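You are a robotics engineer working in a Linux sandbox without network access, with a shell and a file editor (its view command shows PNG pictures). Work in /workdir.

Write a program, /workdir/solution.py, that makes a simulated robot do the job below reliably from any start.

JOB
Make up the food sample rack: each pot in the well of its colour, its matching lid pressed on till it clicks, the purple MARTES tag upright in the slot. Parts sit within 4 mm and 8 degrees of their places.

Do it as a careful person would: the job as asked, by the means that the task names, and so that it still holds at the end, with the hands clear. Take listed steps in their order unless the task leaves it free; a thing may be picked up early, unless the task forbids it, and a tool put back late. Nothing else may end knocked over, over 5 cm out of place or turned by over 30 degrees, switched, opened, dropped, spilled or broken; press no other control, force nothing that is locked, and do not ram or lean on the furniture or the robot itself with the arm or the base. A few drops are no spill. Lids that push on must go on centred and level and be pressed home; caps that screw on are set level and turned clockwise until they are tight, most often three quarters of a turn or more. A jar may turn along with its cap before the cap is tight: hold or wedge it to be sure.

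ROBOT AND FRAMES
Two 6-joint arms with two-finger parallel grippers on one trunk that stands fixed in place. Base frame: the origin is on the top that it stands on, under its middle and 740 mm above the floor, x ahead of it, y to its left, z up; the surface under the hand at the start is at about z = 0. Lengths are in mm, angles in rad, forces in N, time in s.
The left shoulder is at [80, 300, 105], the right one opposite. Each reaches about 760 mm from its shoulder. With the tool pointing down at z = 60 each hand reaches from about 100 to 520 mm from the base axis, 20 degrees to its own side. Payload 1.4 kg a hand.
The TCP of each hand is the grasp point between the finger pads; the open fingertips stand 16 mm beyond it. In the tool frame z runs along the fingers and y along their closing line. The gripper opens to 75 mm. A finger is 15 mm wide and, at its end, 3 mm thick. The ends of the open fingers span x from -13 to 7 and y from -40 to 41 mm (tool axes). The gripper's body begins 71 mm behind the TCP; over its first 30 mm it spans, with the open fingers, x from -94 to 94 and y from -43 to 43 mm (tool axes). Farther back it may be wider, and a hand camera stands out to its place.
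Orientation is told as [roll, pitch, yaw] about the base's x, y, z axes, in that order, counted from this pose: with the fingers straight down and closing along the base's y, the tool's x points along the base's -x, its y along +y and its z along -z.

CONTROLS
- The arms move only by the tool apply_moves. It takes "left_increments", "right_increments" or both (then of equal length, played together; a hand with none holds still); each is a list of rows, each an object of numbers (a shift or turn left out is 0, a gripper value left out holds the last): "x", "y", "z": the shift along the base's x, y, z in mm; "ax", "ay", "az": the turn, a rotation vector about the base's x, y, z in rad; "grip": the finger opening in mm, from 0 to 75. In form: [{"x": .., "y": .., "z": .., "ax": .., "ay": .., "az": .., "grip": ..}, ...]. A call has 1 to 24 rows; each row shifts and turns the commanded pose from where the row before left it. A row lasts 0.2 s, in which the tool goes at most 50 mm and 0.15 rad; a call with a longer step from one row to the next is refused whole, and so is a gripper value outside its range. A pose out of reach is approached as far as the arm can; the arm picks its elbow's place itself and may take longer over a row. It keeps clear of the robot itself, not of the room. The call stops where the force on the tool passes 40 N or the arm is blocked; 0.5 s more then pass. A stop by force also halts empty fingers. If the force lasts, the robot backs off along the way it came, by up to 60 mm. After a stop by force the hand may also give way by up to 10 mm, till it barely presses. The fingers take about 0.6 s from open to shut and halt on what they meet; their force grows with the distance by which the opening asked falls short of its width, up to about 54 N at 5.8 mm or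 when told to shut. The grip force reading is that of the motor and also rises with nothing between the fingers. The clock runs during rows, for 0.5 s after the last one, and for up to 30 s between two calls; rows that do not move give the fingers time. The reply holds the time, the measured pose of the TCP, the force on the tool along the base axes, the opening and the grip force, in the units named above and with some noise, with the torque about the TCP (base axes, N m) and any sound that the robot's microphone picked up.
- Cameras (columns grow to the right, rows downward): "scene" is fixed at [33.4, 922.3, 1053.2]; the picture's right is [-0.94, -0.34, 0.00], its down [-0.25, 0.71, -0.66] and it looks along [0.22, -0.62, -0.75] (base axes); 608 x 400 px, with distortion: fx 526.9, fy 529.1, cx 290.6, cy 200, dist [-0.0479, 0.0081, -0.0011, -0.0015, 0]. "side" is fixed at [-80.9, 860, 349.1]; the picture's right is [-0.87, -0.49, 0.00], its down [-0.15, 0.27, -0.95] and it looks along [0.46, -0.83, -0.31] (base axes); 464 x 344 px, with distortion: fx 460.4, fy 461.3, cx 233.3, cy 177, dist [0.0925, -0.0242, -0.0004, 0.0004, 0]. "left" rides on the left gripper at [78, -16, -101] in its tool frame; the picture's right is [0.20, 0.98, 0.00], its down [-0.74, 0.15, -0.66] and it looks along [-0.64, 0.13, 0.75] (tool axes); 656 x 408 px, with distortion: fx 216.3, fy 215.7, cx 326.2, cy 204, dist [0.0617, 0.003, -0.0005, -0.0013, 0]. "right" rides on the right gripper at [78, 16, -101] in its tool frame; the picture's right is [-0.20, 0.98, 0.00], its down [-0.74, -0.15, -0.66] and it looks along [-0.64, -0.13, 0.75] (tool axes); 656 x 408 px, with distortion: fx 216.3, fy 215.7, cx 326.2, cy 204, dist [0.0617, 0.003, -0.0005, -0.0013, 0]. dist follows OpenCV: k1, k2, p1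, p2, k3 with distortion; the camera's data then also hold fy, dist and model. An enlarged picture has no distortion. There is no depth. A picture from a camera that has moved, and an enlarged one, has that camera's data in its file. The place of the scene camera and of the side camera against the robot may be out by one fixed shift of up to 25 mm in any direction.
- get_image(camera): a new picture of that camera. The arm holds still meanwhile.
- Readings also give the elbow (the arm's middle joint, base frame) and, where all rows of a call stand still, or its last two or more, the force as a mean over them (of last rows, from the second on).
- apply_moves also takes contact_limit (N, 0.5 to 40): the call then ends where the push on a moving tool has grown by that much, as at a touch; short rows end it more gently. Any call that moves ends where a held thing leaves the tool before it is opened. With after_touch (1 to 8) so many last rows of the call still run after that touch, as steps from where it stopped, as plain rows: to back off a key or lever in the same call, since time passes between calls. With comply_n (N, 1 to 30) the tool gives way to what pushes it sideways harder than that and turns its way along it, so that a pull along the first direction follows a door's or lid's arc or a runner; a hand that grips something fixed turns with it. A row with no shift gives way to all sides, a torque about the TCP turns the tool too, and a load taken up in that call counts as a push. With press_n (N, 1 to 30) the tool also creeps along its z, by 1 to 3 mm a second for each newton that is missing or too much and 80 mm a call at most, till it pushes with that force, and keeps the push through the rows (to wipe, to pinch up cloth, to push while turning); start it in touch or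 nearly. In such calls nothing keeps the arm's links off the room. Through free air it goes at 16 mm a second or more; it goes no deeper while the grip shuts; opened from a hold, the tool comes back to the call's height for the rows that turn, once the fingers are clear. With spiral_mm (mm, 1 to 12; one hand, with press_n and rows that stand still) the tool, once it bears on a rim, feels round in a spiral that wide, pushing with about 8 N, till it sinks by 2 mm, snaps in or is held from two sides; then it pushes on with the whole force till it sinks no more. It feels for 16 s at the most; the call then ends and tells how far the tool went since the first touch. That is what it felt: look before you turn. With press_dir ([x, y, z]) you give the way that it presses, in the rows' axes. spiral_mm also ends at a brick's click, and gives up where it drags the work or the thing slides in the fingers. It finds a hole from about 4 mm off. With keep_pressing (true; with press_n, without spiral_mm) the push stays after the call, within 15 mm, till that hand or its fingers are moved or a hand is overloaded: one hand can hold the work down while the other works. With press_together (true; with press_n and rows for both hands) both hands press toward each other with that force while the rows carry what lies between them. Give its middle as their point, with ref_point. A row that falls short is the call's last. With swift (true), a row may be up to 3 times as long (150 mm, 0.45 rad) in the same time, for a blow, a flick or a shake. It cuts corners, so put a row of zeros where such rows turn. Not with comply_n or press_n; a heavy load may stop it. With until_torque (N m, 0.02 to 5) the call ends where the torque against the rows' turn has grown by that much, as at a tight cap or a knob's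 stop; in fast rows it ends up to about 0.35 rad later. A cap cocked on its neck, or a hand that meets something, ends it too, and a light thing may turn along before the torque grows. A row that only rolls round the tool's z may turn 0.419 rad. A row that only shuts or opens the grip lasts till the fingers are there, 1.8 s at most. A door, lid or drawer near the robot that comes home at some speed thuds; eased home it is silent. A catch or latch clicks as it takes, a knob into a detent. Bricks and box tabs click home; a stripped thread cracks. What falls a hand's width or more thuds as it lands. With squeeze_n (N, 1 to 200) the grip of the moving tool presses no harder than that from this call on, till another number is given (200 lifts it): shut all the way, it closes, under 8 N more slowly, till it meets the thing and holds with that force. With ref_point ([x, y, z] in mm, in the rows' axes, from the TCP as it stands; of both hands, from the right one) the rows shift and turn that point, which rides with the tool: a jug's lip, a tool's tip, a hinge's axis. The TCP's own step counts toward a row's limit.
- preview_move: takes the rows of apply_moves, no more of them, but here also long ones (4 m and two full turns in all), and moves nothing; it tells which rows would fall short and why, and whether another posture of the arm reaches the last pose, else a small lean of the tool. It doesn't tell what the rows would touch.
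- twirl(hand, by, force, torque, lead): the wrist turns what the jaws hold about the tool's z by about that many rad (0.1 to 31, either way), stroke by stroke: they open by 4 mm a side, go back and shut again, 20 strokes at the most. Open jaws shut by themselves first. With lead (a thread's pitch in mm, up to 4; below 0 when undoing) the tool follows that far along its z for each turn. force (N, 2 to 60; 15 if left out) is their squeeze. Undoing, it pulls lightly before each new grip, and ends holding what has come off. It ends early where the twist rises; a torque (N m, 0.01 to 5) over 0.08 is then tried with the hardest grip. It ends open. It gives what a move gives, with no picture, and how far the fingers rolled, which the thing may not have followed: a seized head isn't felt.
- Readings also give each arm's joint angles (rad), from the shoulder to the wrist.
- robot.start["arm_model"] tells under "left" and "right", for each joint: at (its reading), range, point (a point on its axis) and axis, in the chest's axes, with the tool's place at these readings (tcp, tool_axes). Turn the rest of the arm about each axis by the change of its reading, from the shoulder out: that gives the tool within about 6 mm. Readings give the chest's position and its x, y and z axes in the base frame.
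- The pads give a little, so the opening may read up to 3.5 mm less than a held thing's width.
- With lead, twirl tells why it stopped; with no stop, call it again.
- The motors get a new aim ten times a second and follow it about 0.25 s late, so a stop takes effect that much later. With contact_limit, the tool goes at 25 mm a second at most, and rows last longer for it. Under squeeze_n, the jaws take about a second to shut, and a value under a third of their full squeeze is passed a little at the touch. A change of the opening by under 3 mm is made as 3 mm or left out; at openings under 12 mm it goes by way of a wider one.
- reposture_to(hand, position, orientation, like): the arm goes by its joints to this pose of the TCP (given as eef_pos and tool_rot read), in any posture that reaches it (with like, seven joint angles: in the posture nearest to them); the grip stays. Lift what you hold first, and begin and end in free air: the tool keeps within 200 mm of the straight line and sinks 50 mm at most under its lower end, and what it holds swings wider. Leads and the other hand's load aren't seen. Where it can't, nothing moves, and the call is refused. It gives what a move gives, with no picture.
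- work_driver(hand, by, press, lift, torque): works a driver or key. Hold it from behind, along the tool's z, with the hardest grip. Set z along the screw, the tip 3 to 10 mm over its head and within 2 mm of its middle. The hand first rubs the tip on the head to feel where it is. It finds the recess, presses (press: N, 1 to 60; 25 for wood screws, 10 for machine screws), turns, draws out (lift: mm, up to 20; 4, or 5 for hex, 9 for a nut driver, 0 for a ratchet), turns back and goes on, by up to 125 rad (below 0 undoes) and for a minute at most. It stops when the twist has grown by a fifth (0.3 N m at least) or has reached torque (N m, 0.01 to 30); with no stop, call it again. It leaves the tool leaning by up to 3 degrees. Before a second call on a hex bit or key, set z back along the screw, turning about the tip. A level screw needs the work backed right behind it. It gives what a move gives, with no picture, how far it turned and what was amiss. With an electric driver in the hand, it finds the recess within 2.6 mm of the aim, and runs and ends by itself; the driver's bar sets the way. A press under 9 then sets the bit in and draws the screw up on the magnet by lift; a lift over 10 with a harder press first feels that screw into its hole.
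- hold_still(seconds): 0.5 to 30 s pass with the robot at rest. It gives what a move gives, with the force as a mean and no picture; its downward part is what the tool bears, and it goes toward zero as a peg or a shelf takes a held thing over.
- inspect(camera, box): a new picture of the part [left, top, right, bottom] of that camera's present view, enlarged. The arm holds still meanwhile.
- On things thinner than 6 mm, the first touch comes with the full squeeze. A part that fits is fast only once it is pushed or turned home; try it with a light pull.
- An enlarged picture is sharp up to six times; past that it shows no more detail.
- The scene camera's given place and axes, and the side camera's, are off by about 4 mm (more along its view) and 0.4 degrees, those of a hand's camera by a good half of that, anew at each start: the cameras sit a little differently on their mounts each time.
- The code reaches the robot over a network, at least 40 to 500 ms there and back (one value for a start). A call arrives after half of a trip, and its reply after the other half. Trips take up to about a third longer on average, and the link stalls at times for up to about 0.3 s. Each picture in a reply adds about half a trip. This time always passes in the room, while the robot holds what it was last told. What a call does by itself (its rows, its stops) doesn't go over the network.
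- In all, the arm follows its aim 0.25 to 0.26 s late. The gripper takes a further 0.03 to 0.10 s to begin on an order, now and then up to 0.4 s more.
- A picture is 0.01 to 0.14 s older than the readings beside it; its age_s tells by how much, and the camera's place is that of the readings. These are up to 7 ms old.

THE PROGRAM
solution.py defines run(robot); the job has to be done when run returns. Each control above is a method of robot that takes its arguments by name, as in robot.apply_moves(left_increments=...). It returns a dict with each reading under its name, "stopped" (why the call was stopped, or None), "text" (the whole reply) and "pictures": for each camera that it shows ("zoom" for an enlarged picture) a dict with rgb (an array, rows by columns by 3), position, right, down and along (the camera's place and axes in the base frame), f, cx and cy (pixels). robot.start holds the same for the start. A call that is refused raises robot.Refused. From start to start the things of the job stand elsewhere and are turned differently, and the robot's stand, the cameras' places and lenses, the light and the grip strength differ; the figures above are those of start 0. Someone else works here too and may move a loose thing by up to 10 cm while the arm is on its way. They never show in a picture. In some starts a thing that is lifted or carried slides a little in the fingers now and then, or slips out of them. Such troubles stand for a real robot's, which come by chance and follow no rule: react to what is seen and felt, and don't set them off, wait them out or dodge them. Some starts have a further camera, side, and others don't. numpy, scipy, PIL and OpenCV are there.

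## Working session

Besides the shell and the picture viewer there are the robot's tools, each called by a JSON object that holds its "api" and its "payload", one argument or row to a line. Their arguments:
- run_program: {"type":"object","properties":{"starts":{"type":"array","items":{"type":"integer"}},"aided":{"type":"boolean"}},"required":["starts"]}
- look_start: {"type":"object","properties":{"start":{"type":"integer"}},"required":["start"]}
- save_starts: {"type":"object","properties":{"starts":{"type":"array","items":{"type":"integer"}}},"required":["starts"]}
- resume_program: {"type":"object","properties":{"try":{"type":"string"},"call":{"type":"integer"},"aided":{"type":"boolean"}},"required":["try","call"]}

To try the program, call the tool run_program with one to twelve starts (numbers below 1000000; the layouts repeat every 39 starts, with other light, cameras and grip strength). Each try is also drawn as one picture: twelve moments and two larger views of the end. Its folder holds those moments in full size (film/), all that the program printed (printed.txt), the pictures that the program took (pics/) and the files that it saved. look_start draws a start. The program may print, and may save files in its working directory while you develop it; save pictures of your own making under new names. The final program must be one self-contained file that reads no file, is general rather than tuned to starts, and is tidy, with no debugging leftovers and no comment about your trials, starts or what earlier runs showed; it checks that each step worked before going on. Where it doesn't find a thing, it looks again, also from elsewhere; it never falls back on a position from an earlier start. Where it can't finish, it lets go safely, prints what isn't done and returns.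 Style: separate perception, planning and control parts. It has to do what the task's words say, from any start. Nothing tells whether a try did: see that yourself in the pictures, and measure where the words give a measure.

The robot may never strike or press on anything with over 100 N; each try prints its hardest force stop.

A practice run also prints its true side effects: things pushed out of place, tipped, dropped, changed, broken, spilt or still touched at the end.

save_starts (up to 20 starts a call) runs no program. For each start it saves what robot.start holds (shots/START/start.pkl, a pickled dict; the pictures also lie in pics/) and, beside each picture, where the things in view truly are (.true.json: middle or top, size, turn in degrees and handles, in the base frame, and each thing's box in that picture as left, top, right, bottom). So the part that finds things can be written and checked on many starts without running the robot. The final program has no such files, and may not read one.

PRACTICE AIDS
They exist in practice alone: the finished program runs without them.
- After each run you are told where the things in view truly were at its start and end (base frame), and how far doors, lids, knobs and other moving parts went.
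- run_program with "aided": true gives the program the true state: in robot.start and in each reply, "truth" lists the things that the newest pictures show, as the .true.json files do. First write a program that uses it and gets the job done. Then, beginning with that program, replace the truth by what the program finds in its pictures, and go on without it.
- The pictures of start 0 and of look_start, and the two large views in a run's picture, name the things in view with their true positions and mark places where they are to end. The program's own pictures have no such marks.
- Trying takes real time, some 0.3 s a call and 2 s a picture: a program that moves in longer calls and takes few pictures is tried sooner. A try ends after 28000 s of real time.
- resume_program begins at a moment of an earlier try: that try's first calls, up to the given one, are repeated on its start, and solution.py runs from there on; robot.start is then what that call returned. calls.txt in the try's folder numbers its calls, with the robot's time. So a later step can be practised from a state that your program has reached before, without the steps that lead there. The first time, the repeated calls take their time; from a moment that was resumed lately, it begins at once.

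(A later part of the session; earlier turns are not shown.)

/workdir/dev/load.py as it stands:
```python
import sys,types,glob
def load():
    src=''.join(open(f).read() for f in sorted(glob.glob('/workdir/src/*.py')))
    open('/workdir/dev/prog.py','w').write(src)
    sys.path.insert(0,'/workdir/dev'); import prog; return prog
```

```bash
cd /workdir; cat src/c_plan.py src/e_job.py
```

```text
# ======================================================================================================
# Planning
# ======================================================================================================

TILTS = np.radians([-24, -16, -8, 0, 8, 15, 22, 29, 36, 43])
YAWS = np.radians(np.arange(-105, 106, 15))
WIDTH = {"pot": 2 * POT_RADIUS, "lid": 2 * LID_RADIUS, "tag": 2 * TAG_HALF[1]}
RELEASE_GAP, PRESS_GAP = 12., 10.
CARRY_HEIGHT = 88.
TRAVEL_HEIGHT = 116.
EASY_RADIUS = 320.

# Joint angles in degrees, the same for both arms. The lookouts cover the table, and differ enough
# to tell the arm's errors apart.
PARKING = (-60, -15, 105, 67, 90, 0)
LOOKOUTS = [(20, -25, 115, 65, 65, -60), (30, -20, 120, 65, 115, -85), (50, 15, 80, 75, 100, 60),
            (45, -5, 105, 80, 65, 50), (5, 5, 90, 80, 115, 75), (-10, -5, 100, 70, 115, 90),
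            (-40, -10, 90, 70, 60, 100), (-40, -25, 115, 70, 90, 35)]

# held: the part's pose in the tool's frame. start and end: its poses, with the yaws that suit the hand.
Plan = namedtuple("Plan", "side held start end")


def station(side, degrees):
    return forward(side, np.radians(degrees))[0]


def leaning(tilt):
    return turn(-tilt * Y) @ TOOL_DOWN


def hold(kind, tilt):
    """A part's pose in the frame of a tool that leans by tilt. A lid is taken with the tips just off the table."""
    pinch, height = {"pot": ((-2, 0, 5), 46), "tag": ((-2, 0, 5), 40),
                     "lid": ((-1, 0, 10), 3 + 6 * np.cos(tilt) + 8 * np.sin(abs(tilt)))}[kind]
    return frame(pinch) @ inverse(frame(height * Z, leaning(tilt)))


def turned_like(kind, pose, like):
    """The pose of a part, turned about its own axis as near to the yaw of like as its shape allows."""
    yaw = heading(like[:3, 0])
    if kind == "tag":
        yaw += wrapped(2 * (heading(pose[:3, 0]) - yaw)) / 2
    return upright(pose[:3, 3], yaw)


def to_polar(side, pose):
    """Azimuth, radius and height round the arm's foot; yaw against the azimuth, pitch and roll."""
    offset = pose[:3, 3] - FOOT[side]
    angles = Rotation.from_matrix(turn(-heading(offset) * Z) @ pose[:3, :3] @ TOOL_DOWN).as_euler("ZYX")
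    return np.r_[heading(offset), np.hypot(*offset[:2]), offset[2], angles]


def from_polar(side, polar):
    azimuth, radius, height, yaw, pitch, roll = polar
    return frame(FOOT[side] + turn(azimuth * Z) @ [radius, 0, height],
                 turn((azimuth + yaw) * Z) @ turn(pitch * Y) @ turn(roll * X) @ TOOL_DOWN)


def backdrop(point):
    """The unmapped room behind a far thing, where leaflets and boxes may stand."""
    plane = np.array([-1, 0, 0.45, max(point[0], 470) + 50]) / np.hypot(1, 0.45)
    return np.resize(plane, (1, FACES, 4))


def clearance(side, tool, opening, solids):
    balls = hand_balls(side, opening)
    points = mapped(tool, balls[:, :3])
    over_table = (points[:, 2] - balls[:, 3])[balls[:, 3] > 0]
    return min((gaps(solids, points) - balls[:, 3]).min(), over_table.min())


def meets_itself(side, joints):
    """Whether the hand comes too near to the arm's foot or to the upper arm."""
    tool, (shoulder, elbow, _, _) = forward(side, joints)
    if np.linalg.norm(tool[:2, 3] - FOOT[side][:2]) > 260:
        return False
    balls = hand_balls(side, WIDE_OPEN)
    points = mapped(tool, balls[:, :3])
    plate = FOOT[side] + [(11, -75, 38), (11, 75, 38)]
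    for start, end, radius in ((*plate, 36), (FOOT[side], shoulder, 50), (shoulder, elbow, 48)):
        along = np.clip((points - start) @ (end - start) / ((end - start) @ (end - start)), 0, 1)
        if (np.linalg.norm(points - start - np.outer(along, end - start), axis=1) - balls[:, 3]).min() < radius:
            return True
    return False


class Planner:
    def __init__(self, perception):
        self.perception = perception

    @property
    def belief(self):
        return self.perception.belief

    def reserve(self, side, tool):
        """How far the joints are from their limits at this true pose; negative if the arm can't take it up."""
        errors = self.belief.errors[side]
        joints = backward(side, inverse(base_error(side, errors)) @ tool) - errors[OFFSET]
        reserve = min((joints - JOINT_LOW).min(), (JOINT_HIGH - joints).min(), joints[2] - ELBOW_BENT)
        return -1 if reserve > 0 and meets_itself(side, joints) else reserve

    def within_reach(self, side, tool, farthest=100):
        """The pose, drawn toward a radius that suits the arm as far as it has to be; None if that doesn't help."""
        polar = to_polar(side, tool)
        for shift in np.sign(EASY_RADIUS - polar[1]) * np.arange(0, farthest, 4):
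            tool = from_polar(side, polar + [0, shift, 0, 0, 0, 0])
            if self.reserve(side, tool) > 0.03:
                return tool
        return None

    def near_to(self, side, tool):
        drawn = self.within_reach(side, tool)
        return tool if drawn is None else drawn

    def route(self, side, start, end, height, stride):
        """Poses that go up to the height, round the arm's foot, and down to the end."""
        corners = np.array([to_polar(side, pose) for pose in (start, start, end, end)])
        corners[1:3, 2] = np.maximum(corners[1:3, 2], height)
        poses = []
        for a, b in itertools.pairwise(corners):
            change = b - a
            length = np.linalg.norm([change[0] * max(a[1], b[1]), *change[1:3]])
            swing = max(np.linalg.norm([change[0] + change[3], *change[4:]]), abs(change[3]))
            count = int(np.ceil(max(length, 300 * swing) / stride - 0.01))
            poses += [self.near_to(side, from_polar(side, a + change * (i + 1) / count)) for i in range(count)]
        return poses[:-1] + [end]

    def stances(self, side, part, pose, held, opening):
        """The ways to hold a part at this pose and to rise from there, as (cost, pose with its yaw), best first."""
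        solids = np.concatenate([self.belief.solids(but=[part]), backdrop(pose[:3, 3])])
        azimuth, rise = heading(pose[:3, 3] - FOOT[side]), max(CARRY_HEIGHT - pose[2, 3], 30)
        yaws = wrapped(heading(pose[:3, 0]) + np.array([0, np.pi]) - azimuth) if part.kind == "tag" else YAWS
        found = []
        for yaw in yaws:
            stance = upright(pose[:3, 3], azimuth + yaw)
            tool = stance @ inverse(held)
            reserve = min(self.reserve(side, tool) - 0.02, self.reserve(side, raised(tool, 28)))
            if reserve < 0.03:
                continue
            above = self.within_reach(side, raised(tool, rise), 45)
            if above is None:
                continue
            gap = min(clearance(side, step, opening, solids) for step in (tool, raised(tool, 28), above))
            if gap > 2:
                drawn_in = np.linalg.norm(above[:2, 3] - tool[:2, 3])
                strain = 8 * max(0.3 - reserve, 0) ** 2 + 0.05 * drawn_in
                found.append((0.3 * yaw ** 2 + 0.012 * max(16 - gap, 0) ** 2 + strain, stance))
        return sorted(found, key=lambda option: option[0])

    def endings(self, side, part, pose, held):
        return self.stances(side, part, pose, held, WIDTH[part.kind] + RELEASE_GAP)

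    def moves(self, part, start, end):
        """Plans that take a part from one pose to another in one grip, best first."""
        options = []
        for side, tilt in itertools.product(SIDES, TILTS):
            held = hold(part.kind, tilt)
            starts = self.stances(side, part, start, held, WIDE_OPEN)[:3]
            ends = self.endings(side, part, end, held)[:2] if starts else []
            reach = max(np.linalg.norm(pose[:2, 3] - FOOT[side][:2]) for pose in (start, end))
            for (start_cost, first), (end_cost, last) in itertools.product(starts, ends):
                cost = start_cost + end_cost + 3 * (tilt - 0.15) ** 2 + reach / 400
                options.append((cost, Plan(side, held, first, last)))
        return [plan for _, plan in sorted(options, key=lambda option: option[0])]

    def free_spots(self, part, near):
        """Clear places on the known part of the table, those that are roomy and close to all of the points first."""
        spots = np.array([(x, y, 0) for x in range(130, 451, 20) for y in range(-460, 461, 20)], float)
        spots = spots[Delaunay(self.perception.table).find_simplex(spots[:, :2]) >= 0]
        room = gaps(self.belief.solids(but=[part]), spots + 5 * Z)
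        way = np.max([np.linalg.norm(spots - point, axis=1) for point in near], 0)
        order = np.argsort(way - 3 * np.minimum(room, 80))
        return [frame(spot) for spot in spots[order][room[order] > 45][:12]]

    def plans(self, part):
        """Plans that take a part straight to its goal; then plans with a spot from which a new grip gets it there."""
        start, goal = self.belief.poses[part], self.belief.goal(part)
        yield from ((plan, None) for plan in self.moves(part, start, goal)[:20])
        if part.kind != "tag":
            for spot in self.free_spots(part, [start[:3, 3], *FOOT.values()]):
                if np.linalg.norm(spot[:3, 3] - start[:3, 3]) > 40 and self.moves(part, spot, goal):
                    yield from ((plan, spot) for plan in self.moves(part, start, spot)[:3])

    def press_poses(self, lid, side):
        """Hands and poses with the shut fingertips just over a lid's middle, best first; side is at hand."""
        options = []
        for other, tilt in itertools.product(SIDES, TILTS):
            held = frame((3, 0, FINGERTIP)) @ inverse(frame((LID_HEIGHT + PRESS_GAP) * Z, leaning(tilt)))
            for cost, stance in self.stances(other, lid, self.belief.poses[lid], held, 0)[:1]:
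                options.append((cost + 8 * (tilt - 0.1) ** 2 + (other != side), other, stance @ inverse(held)))
        return [option[1:] for option in sorted(options, key=lambda option: option[0])]

    def tour(self, part, plan):
        """The tool's poses all through a plan."""
        pick, put = (pose @ inverse(plan.held) for pose in (plan.start, plan.end))
        return [pick] + self.route(plan.side, pick, put, pick[2, 3] - plan.start[2, 3] + CARRY_HEIGHT, 60)

    def lookouts_for(self, point, mounts):
        """The lookouts of both arms and more between them, those that see the point best first."""
        def off_aim(option):
            camera = station(*option) @ mounts[option[0]]
            seen = mapped(inverse(camera), point)
            return np.linalg.norm(seen) / 400 + np.linalg.norm((unit(seen) - unit([0, -0.45, 1])) * [0.6, 2, 1])
        between = [(base - 12, *others, 0) for base, *others, _ in LOOKOUTS]
        return sorted(itertools.product(SIDES, LOOKOUTS + between), key=off_aim)


# ======================================================================================================
# The job
# ======================================================================================================

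class Job:
    ROUNDS, STEPS = 3, 10
    TABLE_MIDDLE = np.array([340., 0., 0.])

    def __init__(self, robot):
        self.driver, self.perception = Driver(robot), Perception()
        self.planner = Planner(self.perception)
        self.hands = {side: Hand(side, self.driver, self.perception, self.planner) for side in SIDES}
        self.busy = self.hands["left"]
        self.clicked, self.presses = set(), Counter()

    @property
    def belief(self):
        return self.perception.belief

    def take_hand(self, side):
        """The hand of this side, once the other one is out of its way."""
        for hand in self.hands.values():
            if hand.side != side:
                self.busy = hand
                hand.park()
        self.busy = self.hands[side]
        return self.busy

    def view_from(self, side, lookout):
        self.take_hand(side).travel(station(side, lookout))
        return self.driver.view(side)

    def survey(self):
        views = []
        for side, lookout in itertools.product(("right", "left"), LOOKOUTS):
            with contextlib.suppress(Setback):
                views.append(self.view_from(side, lookout))
        self.perception.survey(views)

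    def locate(self, thing):
        """Where there is doubt about a thing, looks for it from one place after another till it is seen."""
        if self.perception.knows(thing):
            return
        doubts = 0
        place = self.perception.last_places.get(thing, self.TABLE_MIDDLE)
        for side, lookout in self.planner.lookouts_for(place, self.driver.mounts):
            support = self.perception.observe(self.view_from(side, lookout))[thing]
            if self.perception.knows(thing):
                return
            doubts += support.doubted
            if support.doubted and doubts > 2:
                self.belief.forget(thing)
        raise Impasse(f"{name(thing)} can't be found")

    def check(self, part):
        self.perception.unchecked.add(part)
        self.busy.look(part)

    def move(self, part):
        for plan, spot in self.planner.plans(part):
            hand = self.take_hand(plan.side)
            if hand.may_go(self.planner.tour(part, plan)):
                self.presses[part] = 0
                hand.pick(part, plan)
                hand.deliver(part, spot)
                return self.check(part)
        raise Impasse(f"there is no way to bring {name(part)} to its place")

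    def fasten(self, lid):
        for side, tool in self.planner.press_poses(lid, self.busy.side):
            hand = self.take_hand(side)
            if hand.may_go([tool]):
                hand.press(lid, tool, lid in self.clicked)
                self.presses[lid] += 1
                return self.check(lid)
        raise Impasse(f"there is no way to press {name(lid)}")

    def is_done(self, part):
        fast = part.kind != "lid" or (part in self.clicked and self.presses[part] > 0)
        return fast and self.perception.knows(part) and self.belief.is_home(part)

    def advance(self, part):
        """Takes the next step that the part needs. A lid that two presses don't get home is put on anew."""
        self.locate(RACK)
        if part.kind == "lid" and not self.is_done(pot_of(part)):
            raise Impasse(f"{name(pot_of(part))} isn't in its well")
        self.locate(part)
        if self.is_done(part):
            return
        if not self.belief.is_home(part) or self.presses[part] >= 2:
            self.move(part)
        elif part.kind == "lid":
            self.fasten(part)

    def recover(self, part):
        """Frees the hand after a setback."""
        hand = self.busy
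        if part in self.belief.holders and hand.holds(part):
            with contextlib.suppress(Setback):
                hand.put_back(part)
        if part in self.belief.holders:
            self.perception.lose(part, hand.pose)
        with contextlib.suppress(Setback):
            hand.let_go()
            self.check(part)

    def complete(self, part):
        for _ in range(self.STEPS):
            if self.is_done(part):
                return
            clicks = self.driver.clicks
            try:
                self.advance(part)
            except Setback as setback:
                print(f"Setback: {setback}.")
                self.recover(part)
            if self.driver.clicks > clicks:
                self.clicked.add(part)

    def run(self):
        self.survey()
        for done in range(self.ROUNDS):
            if done:
                self.perception.unchecked.update([*LIDS, TAG])
            for part in PLACES:
                try:
                    self.complete(part)
                except Impasse as impasse:
                    print(f"Put off: {impasse}.")
            if done and all(map(self.is_done, PLACES)):
                break
        for hand in self.hands.values():
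            with contextlib.suppress(Setback):
                hand.park()
        undone = [name(part) for part in PLACES if not self.is_done(part)]
        print(f"Not done: {', '.join(undone)}." if undone else "The rack is made up.")


def run(robot):
    Job(robot).run()
```

```bash
cd /workdir; cat src/d_control.py; cat dev/drop.py dev/tail.py dev/mk.sh dev/sum.sh dev/drops.sh
```

```text
# ======================================================================================================
# Control
# ======================================================================================================

class Setback(Exception):
    """A step didn't work; the job looks at how things stand and goes on from there."""


class Impasse(Exception):
    """A part can't be dealt with as things stand."""


def name(thing):
    return f"the {thing.colour} {thing.kind}"


class Driver:
    """Turns read poses into rows for the robot, and keeps its latest readings."""

    AXES, DOWN = ("x", "y", "z", "ax", "ay", "az"), np.array([0., 0., -1., 0., 0., 0.])
    MOST_ROWS, LONGEST_SHIFT, LONGEST_TURN = 24, 48., 0.145
    CREEP, RUN_IN = 3.5, 9.
    TOUCH = 8.  # a push that the joints' friction doesn't account for

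    def __init__(self, robot):
        self.robot, self.reply, self.clicks = robot, robot.start, 0
        self.mounts = {side: inverse(self.pose(side)) @ camera_pose(robot.start["pictures"][side]) for side in SIDES}

    def pose(self, side):
        rotation = Rotation.from_euler("xyz", self.reply[f"{side}_tool_rot"]).as_matrix() @ TOOL_DOWN
        return frame(self.reply[f"{side}_eef_pos"], rotation)

    def opening(self, side):
        return self.reply[f"{side}_grip_width"]

    def push(self, side):
        """The force with which the tool bears down."""
        return self.reply[f"{side}_ft_force"][2]

    def call(self, control, **arguments):
        try:
            return control(**arguments)
        except self.robot.Refused as refusal:
            raise Setback(str(refusal)) from refusal

    def view(self, side):
        picture = self.call(self.robot.get_image, camera=side)["pictures"][side]
        return View(side, picture, self.mounts[side], self.opening(side))

    @staticmethod
    def between(poses):
        return [np.r_[b[:3, 3] - a[:3, 3], turn_vector(b[:3, :3] @ a[:3, :3].T)] for a, b in itertools.pairwise(poses)]

    def steps(self, side, poses):
        """From the tool's pose through the poses, each kept within the joints' ranges."""
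        poses = [forward(side, np.clip(backward(side, pose), JOINT_LOW, JOINT_HIGH - 0.02))[0] for pose in poses]
        return self.between([self.pose(side), *poses])

    def send(self, side, rows, **options):
        for first in range(0, len(rows), self.MOST_ROWS):
            options[f"{side}_increments"] = rows[first:first + self.MOST_ROWS]
            self.reply = self.call(self.robot.apply_moves, **options)
            self.clicks += any(sound in str(self.reply.get("heard")) for sound in ("snap", "click"))
            if self.reply["stopped"]:
                raise Setback(self.reply["stopped"])

    def rows(self, step, stride):
        count = int(max(np.linalg.norm(step[:3]) / stride, np.linalg.norm(step[3:]) / self.LONGEST_TURN)) + 1
        return [dict(zip(self.AXES, map(float, step / count)))] * count

    def follow(self, side, poses, stride=LONGEST_SHIFT):
        self.send(side, [row for step in self.steps(side, poses) for row in self.rows(step, stride)] + [{}])

    def lower(self, side, by, stride=CREEP):
        self.send(side, self.rows(by * self.DOWN, stride) + [{}])

    def settle(self, side, pose, sideways, upward):
        """Brings the soft joints to a pose, within these tolerances.

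        Each try ends with a short way down, so that friction acts as it will on the way farther down.
        """
        step, = self.steps(side, [pose])
        for _ in range(6):
            run_in = self.RUN_IN * self.DOWN
            self.send(side, self.rows(step - run_in, 15) + [{}] + self.rows(run_in, self.CREEP) + [{}])
            step, = self.steps(side, [pose])
            if np.hypot(*step[:2]) < sideways and abs(step[2]) < upward and np.linalg.norm(step[3:]) < sideways / 30:
                return
            if step[2] < -upward and self.push(side) > self.TOUCH:
                raise Setback("the hand has come down on something")
            step /= max(np.linalg.norm(step[:3]) / 10, np.linalg.norm(step[3:]) / 0.1, 1)

    def load(self, side, touch, before, after):
        """Changes the force with which the fingertips push straight down, from the read pose where they touched."""
        joints = backward(side, touch)
        per_newton = give(side, joints)
        forces = np.linspace(before, after, int(abs(after - before) / 4) + 3)
        poses = [forward(side, joints + force * per_newton)[0] for force in forces]
        self.send(side, [row for step in self.between(poses) for row in self.rows(step, self.LONGEST_SHIFT)] + [{}])

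    def grip(self, side, opening, **options):
        self.send(side, [{"grip": float(opening)}, {}], **options)

    def allows(self, side, poses):
        """Whether the robot finds that the arm can go through these poses."""
        picked = np.unique(np.linspace(0, len(poses) - 1, self.MOST_ROWS).round().astype(int))
        rows = [dict(zip(self.AXES, map(float, step))) for step in self.steps(side, [poses[i] for i in picked])]
        preview = self.call(self.robot.preview_move, **{f"{side}_increments": rows})
        return not preview.get(f"{side} hand would fall short")


class Hand:
    """The skills of one arm, in true poses."""

    SQUEEZE = {"pot": 30, "lid": 35, "tag": 25}
    GRIP_HEIGHT = {"pot": 46, "lid": 8, "tag": 40}
    DEPTH = {"pot": RACK_TOP - WELL_FLOOR, "lid": POT_HEIGHT - LID_HOME, "tag": SLOT_DEPTH}
    FIRM_PRESS, HARDEST_PRESS, SKID = 18., 32., 8.

    def __init__(self, side, driver, perception, planner):
        self.side, self.driver, self.perception, self.planner = side, driver, perception, planner
        self.parked, self.source, self.grasp = False, None, None

    @property
    def belief(self):
        return self.perception.belief

    @property
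    def pose(self):
        return true_pose(self.side, self.belief.errors[self.side], self.driver.pose(self.side))

    def read(self, pose):
        return read_pose(self.side, self.belief.errors[self.side], pose)

    def look(self, part):
        """The support that a part has in a picture; in a second one if the arm may not have been at rest."""
        support = self.perception.observe(self.driver.view(self.side))[part]
        if support.doubted:
            self.driver.send(self.side, [{}])
            support = self.perception.observe(self.driver.view(self.side))[part]
        return support

    def travel(self, end, height=TRAVEL_HEIGHT, stride=42.):
        self.parked = False
        route = self.planner.route(self.side, self.pose, end, height, stride)
        self.driver.follow(self.side, [self.read(pose) for pose in route])

    def settle(self, pose, sideways, upward):
        self.driver.settle(self.side, self.read(pose), sideways, upward)

    def rise(self, by):
        self.driver.follow(self.side, [self.read(self.planner.near_to(self.side, raised(self.pose, by)))], 20)

    def park(self):
        if not self.parked:
            self.travel(station(self.side, PARKING))
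            self.parked = True

    def may_go(self, tour):
        way = self.planner.route(self.side, self.pose, tour[0], TRAVEL_HEIGHT, 60)
        return self.driver.allows(self.side, [self.read(pose) for pose in way + tour[1:]])

    def holds(self, part):
        return abs(self.driver.opening(self.side) + 1 - WIDTH[part.kind]) < 4

    def watch(self, part):
        """Looks at the held part and at what lies under it."""
        if self.look(part).refuted or not self.holds(part):
            raise Setback(f"{name(part)} has slipped")

    def sight(self, part, plan, shaded=False):
        """Looks at the part, and gives the tool's pose on it if it's still where the plan has it."""
        support = self.look(part)
        if not support.in_view or (support.refuted if shaded else support.doubted):
            raise Setback(f"{name(part)} isn't where it was")
        pose = turned_like(part.kind, self.belief.poses[part], plan.start)
        if not is_near(pose, plan.start, 8, 0.2):
            raise Setback(f"{name(part)} has been moved")
        return pose @ inverse(plan.held)

    def pick(self, part, plan):
        tool = plan.start @ inverse(plan.held)
        self.travel(self.planner.near_to(self.side, raised(tool, TRAVEL_HEIGHT - tool[2, 3])))
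        self.settle(raised(self.sight(part, plan), 28), 2, 4)
        self.settle(self.sight(part, plan), 1.2, 1.5)
        self.source = self.sight(part, plan, shaded=True) @ plan.held
        self.driver.grip(self.side, 0, squeeze_n=self.SQUEEZE[part.kind])
        if not self.holds(part):
            raise Setback(f"the fingers missed {name(part)}")
        self.grasp = self.pose
        held = inverse(self.grasp) @ self.source
        held[1, 3] -= mapped(held, self.GRIP_HEIGHT[part.kind] * Z)[1]
        self.belief.put(part, held, GRIPPED, self.side)

    def target(self, part, spot):
        return self.belief.goal(part) if spot is None else spot

    def aim(self, part, spot, ending):
        """The tool's pose that has the held part on its target, as the two are now believed to be."""
        return turned_like(part.kind, self.target(part, spot), ending) @ inverse(self.belief.poses[part])

    def carry(self, part, spot):
        """Carries the held part over its goal, or over a spot; tells how it is to be turned there."""
        held, target = self.belief.poses[part], self.target(part, spot)
        for _, ending in self.planner.endings(self.side, part, target, held):
            tool = ending @ inverse(held)
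            if self.may_go([tool]):
                above = self.planner.near_to(self.side, raised(tool, max(CARRY_HEIGHT - target[2, 3], 30)))
                self.travel(above, self.pose[2, 3] + CARRY_HEIGHT - (self.pose @ held)[2, 3], 28.)
                return ending
        raise Setback(f"{name(part)} can't be set down the way it is held")

    def align(self, part, spot, ending):
        """Closes in till the part hangs just over its target; gives up if one of the two shifts meanwhile."""
        hover = self.DEPTH[part.kind] + 5 if spot is None or part.kind == "tag" else 8
        planned = self.aim(part, spot, ending)
        for tries in range(5):
            self.watch(part)
            aim = self.aim(part, spot, ending)
            if not is_near(aim, planned, 10, 0.1):
                return False
            if tries and is_near(raised(aim, self.pose[2, 3] - aim[2, 3]), self.pose, 0.6 + 0.2 * tries, 0.03):
                return True
            self.settle(raised(aim, hover), 0.6, 2)
        return False

    def seat(self, tool):
        """Lowers the tool till it bears on something or is at its pose, and tells whether it got there."""
        clicks = self.driver.clicks
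        self.driver.lower(self.side, self.pose[2, 3] - tool[2, 3] + 2)
        for _ in range(2):
            if 1.5 < self.pose[2, 3] - tool[2, 3] < 5.5 and self.driver.push(self.side) < Driver.TOUCH:
                self.driver.lower(self.side, 4)
        return self.pose[2, 3] - tool[2, 3] < 3.5 or self.driver.clicks > clicks

    def deliver(self, part, spot=None):
        """Puts the held part in its goal, or on a spot."""
        for _ in range(4):
            ending = self.carry(part, spot)
            if not self.align(part, spot, ending):
                continue
            loose = LID_LOOSE if part.kind == "lid" and spot is None else 0
            if self.seat(raised(self.aim(part, spot, ending), loose)):
                pose = self.pose @ self.belief.poses[part]
                origin = (*pose[:2, 3], self.target(part, spot)[2, 3])
                self.belief.put(part, upright(origin, heading(pose[:3, 0])), SET_DOWN)
                return self.let_go()
            self.driver.lower(self.side, -20, 10)
        raise Setback(f"{name(part)} doesn't go in")

    def put_back(self, part):
        """Returns the held part to where it came from, for a new grip; by feel if it can't be aimed there."""
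        with contextlib.suppress(Setback):
            return self.deliver(part, self.source)
        if part in self.belief.holders and self.holds(part):
            height = self.grasp[2, 3] + CARRY_HEIGHT - self.source[2, 3]
            self.travel(self.planner.near_to(self.side, raised(self.grasp, height - self.grasp[2, 3])), height, 28.)
            self.settle(raised(self.grasp, 28), 1.5, 4)
            self.seat(self.grasp)

    def let_go(self):
        self.driver.grip(self.side, min(self.driver.opening(self.side) + 1 + RELEASE_GAP, WIDE_OPEN))
        self.rise(36)
        self.driver.grip(self.side, WIDE_OPEN)

    def touch_down(self):
        """Lowers the tool till it is held up."""
        self.driver.lower(self.side, PRESS_GAP)
        for _ in range(4):
            height = self.pose[2, 3]
            self.driver.lower(self.side, 5)
            if height - self.pose[2, 3] < 2:
                return
        raise Setback("the fingertips have met nothing")

    def press(self, lid, tool, has_clicked):
        """Presses on the lid with the shut fingertips: firmly, and ever harder till it has clicked."""
        place = self.belief.poses[lid]
        self.driver.grip(self.side, 0, squeeze_n=10)
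        self.travel(tool)
        if self.look(lid).doubted or not is_near(self.belief.poses[lid], place, 5, np.inf):
            raise Setback(f"{name(lid)} isn't where it was")
        self.settle(frame(self.belief.poses[lid][:3, 3] - place[:3, 3]) @ tool, 1.5, 4)
        clicks, force = self.driver.clicks, 0
        self.touch_down()
        touch = self.driver.pose(self.side)
        while force < 1.4 * self.HARDEST_PRESS:
            enough = self.FIRM_PRESS if has_clicked or self.driver.clicks > clicks else self.HARDEST_PRESS
            skid = np.linalg.norm((self.driver.pose(self.side) - touch)[:2, 3])
            if self.driver.push(self.side) > enough or skid > self.SKID:
                break
            self.driver.load(self.side, touch, force, force + 4)
            force += 4
        self.driver.load(self.side, touch, force, 0)
        self.rise(30)
        self.driver.grip(self.side, WIDE_OPEN)

# ---- dev only: let each part fall once while it is carried
_DROP=('pot','lid'); _dropped=set(); _rng=np.random.default_rng()
_carry=Hand.carry
def _c(self,part,spot):
    if part.kind in _DROP and part not in _dropped:
        _dropped.add(part); send=self.driver.send
        def s(side,rows,**o):
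            self.driver.send=send; k=min(int(_rng.integers(4,9)),len(rows)-2); rows=[dict(r) for r in rows[:k+2]]
            rows[k]['grip']=self.driver.opening(side)+9; send(side,rows); print('DROPPED',name(part),'row',k); raise Setback('dropped for a test')
        self.driver.send=s
    return _carry(self,part,spot)
Hand.carry=_c
Job.ROUNDS=1
_loc=Job.locate
def _l(self,thing):
    full=self.planner.lookouts_for; self.planner.lookouts_for=lambda *a:full(*a)[:4]
    try: return _loc(self,thing)
    finally: self.planner.lookouts_for=full
Job.locate=_l


# ---------------- dev only
import sys as _sys, os as _os, pickle as _pk, time as _time
_sys.path.insert(0,'/workdir/dev')
import dbg as _dbg
np.set_printoptions(precision=1,suppress=True,linewidth=200)
class _Self:
    def __getattr__(s,k): return globals()[k]
_P=_Self()
class _Rob:
    def __init__(s,r): s._r=r; s.start=r.start; s.Refused=r.Refused; s.n=0; s.truth=r.start.get('truth'); _pk.dump(('start',{},{a:b for a,b in r.start.items() if a not in('pictures','text')}),open('calls.pkl','wb'))
    def note(s,T):
        s.truth=T; old=s.__dict__.setdefault('seen',[])
        for t in T:
            key=(t['name'],tuple(t['centre']),t['tilt'])
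            if not any(k[0]==key[0] and np.abs(np.subtract(k[1],key[1])).max()<1.5 and abs(k[2]-key[2])<2 for k in old):
                old.append(key)
                if s.n>40: print('    TRUTH',t['name'],t['centre'],'yaw',t['yaw'],'tilt',t['tilt'])
    def __getattr__(s,k):
        f=getattr(s._r,k)
        def g(**kw):
            o=f(**kw); s.n+=1
            if k!='get_image':
                with open('calls.pkl','ab') as fh: _pk.dump((k,copy.deepcopy(kw),{a:b for a,b in o.items() if a not in('pictures','text')}),fh)
            if o.get('truth'): s.note(o['truth'])
            if k=='apply_moves':
                for h in SIDES:
                    R=kw.get(h+'_increments')
                    if R:
                        d=np.array([[r.get(c,0) for c in'xyz'] for r in R]).sum(0); gr=[r['grip'] for r in R if 'grip' in r]
                        ex={a:b for a,b in o.items() if not a.startswith(('left_','right_','chest')) and 'joints allow' not in a and not a.startswith('stop') and a not in('text','pictures','truth','time','stopped')}
                        print(f"  #{s.n} t{o['time']:.0f} {h[0]} n{len(R)} d{d} {gr or ''} { {a:b for a,b in kw.items() if 'incr' not in a} or ''} -> {np.array(o[h+'_eef_pos'])} F{np.array(o[h+'_ft_force'])} w{o[h+'_grip_width']} g{o[h+'_grasp_force']} {o['stopped'] or ''} {ex or ''}")
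            elif k=='preview_move':
                print(f'  #{s.n} preview',[v[:150] for a,v in o.items() if 'short' in a])
            return o
        return g
_obs=Perception.observe; _cnt=[0]; _LOG=[]
def _observe(self,view):
    before=(self.belief.shifted(),); t0=_time.time()
    s=_obs(self,view); i=_cnt[0]; _cnt[0]+=1; b=self.belief
    _os.makedirs('ov',exist_ok=True); cv2.imwrite(f'ov/{i:03d}.jpg',_dbg.draw(_P,view,b,s),[1,88])
    v=copy.copy(view); v.rgb=v.rgb.astype(np.float16); v.hsv=None
    _pk.dump(dict(view=v.__dict__,belief=(before[0].errors,{tuple(k):x for k,x in before[0].poses.items()},{tuple(k):x for k,x in before[0].holders.items()},before[0].covariance.astype(np.float64))),open(f'ov/{i:03d}.pkl','wb'))
    held=''.join(f" HELD {b.poses[t][:3,3]} {np.degrees(turn_vector((b.frames(view)[0]@b.poses[t])[:3,:3]@turn(-heading((b.frames(view)[0]@b.poses[t])[:3,0])*Z)))[:2]}" for t in b.holders)
    print(f' v{i}',view.side[0],' '.join(f"{t.kind[0]}{t.colour[:2]}:{x.matched*100:.0f}{'' if x.confirmed else '!'}" for t,x in s.items() if x.in_view),held,'play',np.round(np.degrees(b.errors[view.side][PLAY])*100).astype(int))
    return s
Perception.observe=_observe
def _start(robot):
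    _sys.stdout=open('log.txt','w',buffering=1); return _Rob(robot)
_adv=Job.advance
def _advance(self,part):
    print('=====',name(part)); _adv(self,part)
    if part in self.belief.poses: print('rel goal',(inverse(self.belief.goal(part))@self.belief.poses[part])[:3,3],round(np.degrees(lean(self.belief.poses[part])),1))
Job.advance=_advance
def run(robot):
    import traceback
    try: Job(_start(robot)).run()
    except Exception: traceback.print_exc(file=_sys.stdout); raise
#!/bin/bash
# mk.sh file... : solution = src + dev tail + given files
cd /workdir; cat src/*.py dev/tail.py "$@" > solution.py; python3 -c "import ast;ast.parse(open('solution.py').read())"
#!/bin/bash
# sum.sh RUNPREFIX : events per start
for d in $(ls -d /workdir/runs/$1_start* | sort -V); do f=$d/log.txt; [ -f $f ] || f=$d/printed.txt
echo "--- $(basename $d): snaps $(grep -c "'snap'" $f) $(grep -E "^Setback|^Put off|^Not done|made up|Traceback|Error" $f | sed -E 's/; the commanded.*//; s/Setback: //' | cut -c1-110 | uniq -c | sed -E 's/^ +1 //; s/^ +//' | tr '\n' '|')"
grep -h "TRUTH" $f | awk '$NF>4' | head -${2:-4}; done
#!/bin/bash
for d in $(ls -d /workdir/runs/$1_start* | sort -V); do echo "--- $(basename $d)"; awk '/^DROPPED/{printf "%s%s %s r%s:", nl,$3,$4,$6; nl="\n"; n=0; on=1; next} on&&/TRUTH/&&n<1{n++; printf " [%s %s %s %s %s tilt %s]",$2,$3,$4,$5,$6,$NF} /^Setback|^Put off/&&!/for a test/{printf " | %s",substr($0,10,45)} /^Not done|made up|Error/{print "\n"$0}' $d/log.txt | sed -E 's/\.0//g' | cut -c1-260; done
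```

```bash
cd /workdir; cat src/*.py > solution.py; dev/drops.sh 022 | grep -B3 -A1 "can't be" | head -60; cat dev/crop.py dev/rp.py
```

```text
--- 022_start121
orange pot r7: | the orange pot can't be found. [fish sample [241, 325, 29] tilt 0] | stopped in row 6 (left hand): the held thing 
red pot r7: [meat sample [208, -19, 116] tilt 0]
--
--- 022_start122
orange pot r4: [lentil sample [148, 4, 115] tilt 1]
blue pot r4: [fish sample [488, 337, 29] tilt 0] | the blue pot has been moved.
red pot r5: | the red pot can't be found. [spinach sample [183, 178, 29] tilt 0]
green pot r4: [spinach sample [155, -76, 118] tilt 0]
yellow pot r4: [custard sample [233, -70, 115] tilt 0]
orange lid r4: [sample lid [150, 4, 92] tilt 1]
blue lid r6: [sample lid [228, 11, 94] tilt 0] | the red pot isn't in its well.
green lid r8: | the green lid can't be found. [sample lid [383, -419, 7] tilt 0]
yellow lid r5: [sample lid [237, -71, 95] tilt 0]
--
green pot r4: [spinach sample [195, -94, 118] tilt 0]
yellow pot r4: [custard sample [233, -23, 110] tilt 1]
orange lid r4: [sample lid [127, -57, 94] tilt 0]
blue lid r5: | the blue lid can't be found. [sample lid [251, -401, 7] tilt 0]
red lid r7: [sample lid [309, -34, 96] tilt 0] | the hand has come down on something. | the hand has come down on something. | the hand has come down on something. | the hand has come down on something. | the hand has come down on something. | the hand has com
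--
red pot r4: [meat sample [190, -46, 115] tilt 0]
green pot r8: [spinach sample [368, -62, 110] tilt 1]
yellow pot r5: [custard sample [302, -21, 114] tilt 1]
orange lid r5: | the orange lid can't be found. [sample lid [278, -251, 7] tilt 0]
blue lid r6: [sample lid [259, -89, 95] tilt 0]
--
orange lid r7: [sample lid [373, 85, 7] tilt 0]
blue lid r5: [sample lid [277, -72, 91] tilt 0]
red lid r6: [sample lid [199, -75, 93] tilt 0]
green lid r8: | the green lid can't be found. [sample lid [316, -125, 26] tilt 52]
yellow lid r8: | the yellow lid can't be found. [tuesday tag [200, 3, 116] tilt 0]
Not done: the green lid, the yellow lid.
--- 022_start126
orange pot r6: | the orange pot can't be found. [fish sample [281, 463, 29] tilt 0]
blue pot r4: [fish sample [388, 60, 115] tilt 1]
red pot r6: [meat sample [350, 150, 29] tilt 0]
green pot r4: | the green pot can't be found. [custard sample [419, 293, 29] tilt 0]
yellow pot r6: [custard sample [259, -17, 113] tilt 0] | the orange pot isn't in its well.
import sys,cv2,numpy as np
# crop.py run x0 y0 x1 y1 cols idx...
run=sys.argv[1]; x0,y0,x1,y1,cols=map(int,sys.argv[2:7]); a=[]
for i in sys.argv[7:]:
    im=cv2.imread(f'/workdir/runs/{run}/ov/{int(i):03d}.jpg')[y0:y1,x0:x1].copy(); cv2.putText(im,i,(4,18),0,.6,(255,255,255),2); a.append(im)
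while len(a)%cols: a.append(a[0]*0)
im=np.vstack([np.hstack(a[i:i+cols]) for i in range(0,len(a),cols)]); k=min(1,1500/im.shape[1])
cv2.imwrite('/workdir/dev/m1.png',cv2.resize(im,None,fx=k,fy=k,interpolation=cv2.INTER_AREA))
import sys,pickle,glob,json,time,os; sys.path.insert(0,'/workdir/dev')
os.environ['OMP_NUM_THREADS']=os.environ['OPENBLAS_NUM_THREADS']='1'
from load import load; P=load(); import numpy as np,cv2,dbg
np.set_printoptions(precision=1,suppress=True,linewidth=200)
def get(run,i):
    d=pickle.load(open(f'/workdir/runs/{run}/ov/{i:03d}.pkl','rb'))
    v=P.View.__new__(P.View); v.__dict__.update(d['view']); v.rgb=v.rgb.astype(np.float32); v.hsv=cv2.cvtColor(cv2.GaussianBlur(v.rgb,(0,0),.7),cv2.COLOR_RGB2HSV)
    b=P.Belief(); e,p,h,c=d['belief']; b.errors=e; b.poses={P.Thing(*k):x for k,x in p.items()}; b.holders={P.Thing(*k):x for k,x in h.items()}; b.covariance=c
    return v,b
def line(s): return ' '.join(f"{t.kind[0]}{t.colour[:2]}:{x.matched*100:.0f}{'' if x.confirmed else '!'}" for t,x in s.items() if x.in_view)
def truth(st):
    T=[]
    for f in sorted(glob.glob(f'/workdir/shots/{st%39}/pics/*.true.json')):
        for t in json.load(open(f))['things']:
            if not any(t['centre']==u['centre'] and t['name']==u['name'] for u in T): T.append(t)
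    return T
def perc(b):
    per=P.Perception(); per.belief=b
    for t,p in b.poses.items(): per.viewpoints[t]=[np.zeros(3),np.ones(3)*50]; per.last_places[t]=p[:3,3]
    return per
```

```bash
cd /workdir; f=runs/022_start122/log.txt; n=$(grep -n "DROPPED the red pot" $f | cut -d: -f1); sed -n "$((n-3)),$((n+40))p" $f | grep -v "^  #" | cut -c1-170; echo; f=runs/022_start126/log.txt; n=$(grep -n "DROPPED the green pot" $f | cut -d: -f1); sed -n "$((n-3)),$((n+40))p" $f | grep -v "^  #" | cut -c1-170;  echo; f=runs/022_start124/log.txt; n=$(grep -n "DROPPED the orange lid" $f | cut -d: -f1); sed -n "$((n-3)),$((n+40))p" $f | grep -v "^  #" | cut -c1-170; grep -A30 "at the end" runs/022_start122/printed.txt | head -40; ls runs/022_start122
```

```text
    TRUTH meat sample [223.0, 282.0, 29.0] yaw 107.0 tilt 0
DROPPED the red pot row 5
Setback: dropped for a test.
 v48 l rwh:100 pye:88 lgr:100 tpu:92 tpi:81  play [-4 -3 -1  5 -2 -4]
===== the red pot
 v49 l pye:97 tpi:97 tte:64  play [-3  0  0  3 -6  4]
 v50 l rwh:96 pbl:74 pye:87 lor:100 lgr:100 tpu:82 tpi:96 tte:71  play [ 5  3  1  1 13 -6]
 v51 l   play [0 0 0 0 0 0]
 v52 l   play [0 0 0 0 0 0]
Put off: the red pot can't be found.
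===== the green pot
 v53 l rwh:83 por:80 pre:82 pgr:81 pye:77 tpi:100  play [-10  -1   2  10  -4   0]
 v54 l rwh:81 por:70 pre:85 pgr:83 pye:91  play [ 5  3  5  3  2 -4]
 v55 l rwh:92 por:76 pre:84 pgr:88 pye:88  play [ 4  2  6  5 -3 -4]
    TRUTH spinach sample [183.0, 178.0, 29.0] yaw -66.0 tilt 0
DROPPED the green pot row 4
Setback: dropped for a test.
 v56 l rwh:93 por:88 pbl:81 pre:77 pye:83 lre:72 lgr:100 tpu:92 tpi:100  play [-2 -1 -2  6 -1 -4]
===== the green pot
 v57 l rwh:97 por:84 pbl:72 pre:82 pye:65 lre:100 lgr:100 tpu:93  play [10  1 -8  3 14 -6]
 v58 l rwh:100 pbl:93 pre:88 pgr:85 pye:88 lgr:100 tpu:90 tpi:83 tte:92  play [ 2 -3 -4  2  4  3]
 v59 l rwh:81 por:78 pbl:70 pgr:94 pye:87 lor:100 lgr:100 tpu:91 tpi:94 tte:67  play [ 1  1  3  2  5 -2]

    TRUTH spinach sample [163.0, 180.0, 29.0] yaw -102.0 tilt 0
DROPPED the green pot row 4
Setback: dropped for a test.
 v52 l rwh:96 por:89 pbl:88 pye:94 lor:98 lre:96 lgr:93 tpu:94 tpi:88 tte:90  play [ 0 -8  0  9 -3  6]
===== the green pot
 v53 l rwh:97 pbl:80 pre:83 pye:87 lor:100  play [ 8 -1 -2 -2 13 -3]
 v54 l rwh:98 por:65 pbl:79 pre:81 pye:91 lgr:100 lye:96 tpu:95 tpi:81 tte:95  play [ 1  0  0 -1  1 10]
 v55 l rwh:88 pbl:81 pre:70 lor:100 lre:100 lgr:97 lye:96 tpu:85 tpi:75 tte:88  play [-11   2   5   0   1   3]
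 v56 l rwh:98 por:83 pye:88 tpu:94 tpi:83  play [  8  -2   0   3 -14   2]
Put off: the green pot can't be found.
===== the yellow pot
 v57 l por:81 pye:87  play [ 1 -4 -6 -6  3 -1]
 v58 l por:72 pye:89  play [ 4 -3 -6 -7  1  1]
 v59 l pye:89  play [ 4 -2 -5 -6 -1  0]
    TRUTH custard sample [419.0, 293.0, 29.0] yaw -144.0 tilt 0
DROPPED the yellow pot row 6
Setback: dropped for a test.
 v60 l rwh:100 por:86 pye:84 lgr:98 tpu:88 tpi:97 tte:88  play [ 3 -6 -6  0  2 -5]
===== the yellow pot
 v61 l rwh:100 pye:86  play [-4  1  2  0 -1  1]
 v62 l por:84 pye:86 tte:100  play [ 9 -4 -4 -2  3 -4]

    TRUTH sample lid [181.0, -271.0, 7.0] yaw 164.0 tilt 0
DROPPED the orange lid row 5
Setback: dropped for a test.
 v80 r rwh:90 por:85 pbl:86 pgr:80 pye:85 lor:98 lbl:92 lgr:100 lye:95 tpi:93  play [-2 -1 -2 -5  4  2]
===== the orange lid
 v81 r rwh:93 pbl:74 pre:74 pgr:88 pye:81 lor:82 lbl:97 lre:100  play [-15  -5  -6  10  14   1]
 v82 r lbl:71 lre:95 lgr:96 lye:98  play [18  0 -1 -1 -6  0]
 v83 r rwh:94 por:78 pgr:82 lbl:97 lre:100 lgr:100 lye:98 tte:95  play [-14  -4   0   1 -18   8]
 v84 r rwh:93 por:83 pbl:92 pgr:82 pye:84 lbl:93 lre:100 lgr:100 tpu:96 tpi:96 tte:97  play [ 4 -2 -1 -5  8 -2]
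Put off: the orange lid can't be found.
===== the blue lid
 v85 r rwh:94 por:79 pbl:86 pgr:79 lor:100 lbl:96 lre:100 lgr:100 lye:96 tpi:74 tte:100  play [ -3  -2   2   4 -10   1]
 v86 r rwh:93 por:81 pgr:64 lor:100 lbl:98 lre:100 lgr:100 lye:100 tte:100  play [-2  3  5  0 -6  3]
 v87 r rwh:90 por:88 lor:100 lbl:92 lgr:100 lye:97  play [-3  5  5 -6 -6  6]
    TRUTH sample lid [278.0, -251.0, 7.0] yaw -74.0 tilt 0
DROPPED the blue lid row 6
Setback: dropped for a test.
 v88 r rwh:92 por:84 pbl:86 pre:84 pgr:72 pye:83 lbl:96 lre:100 lgr:98 lye:94 tpu:92 tpi:100  play [11 -1 -7  9  0  0]
===== the blue lid
 v89 r rwh:92 por:83 pgr:87 lbl:98 lre:100 lgr:98 lye:100 tte:100  play [  4  -3   2  -2 -18   1]
 v90 r rwh:92 por:85 pbl:86 pgr:79 pye:86 lbl:98 lre:100 lgr:100 lye:94 tpu:100 tte:57  play [12 -1  1  4  2  4]
calls.pkl
calls.txt
film
film.png
log.txt
ov
pics
printed.txt
solution.py
```

```bash
cd /workdir; cat > dev/t20.py <<'E'
import sys; sys.path.insert(0,'/workdir/dev')
import cv2, numpy as np
L=[('022_start122',i) for i in (48,49,50,51)]+[('022_start126',i) for i in (52,53,54,55)]+[('022_start124',i) for i in (81,82,83,84)]
a=[]
for r,i in L:
    im=cv2.imread(f'/workdir/runs/{r}/ov/{i:03d}.jpg'); im=cv2.resize(im,(492,306),interpolation=cv2.INTER_AREA); cv2.putText(im,f'{r[-3:]} {i}',(4,18),0,.6,(255,255,255),2); a.append(im)
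cv2.imwrite('/workdir/dev/m1.png',np.vstack([np.hstack(a[i:i+4]) for i in range(0,12,4)]))
E
python3 dev/t20.py
```

```text
(no output)
```

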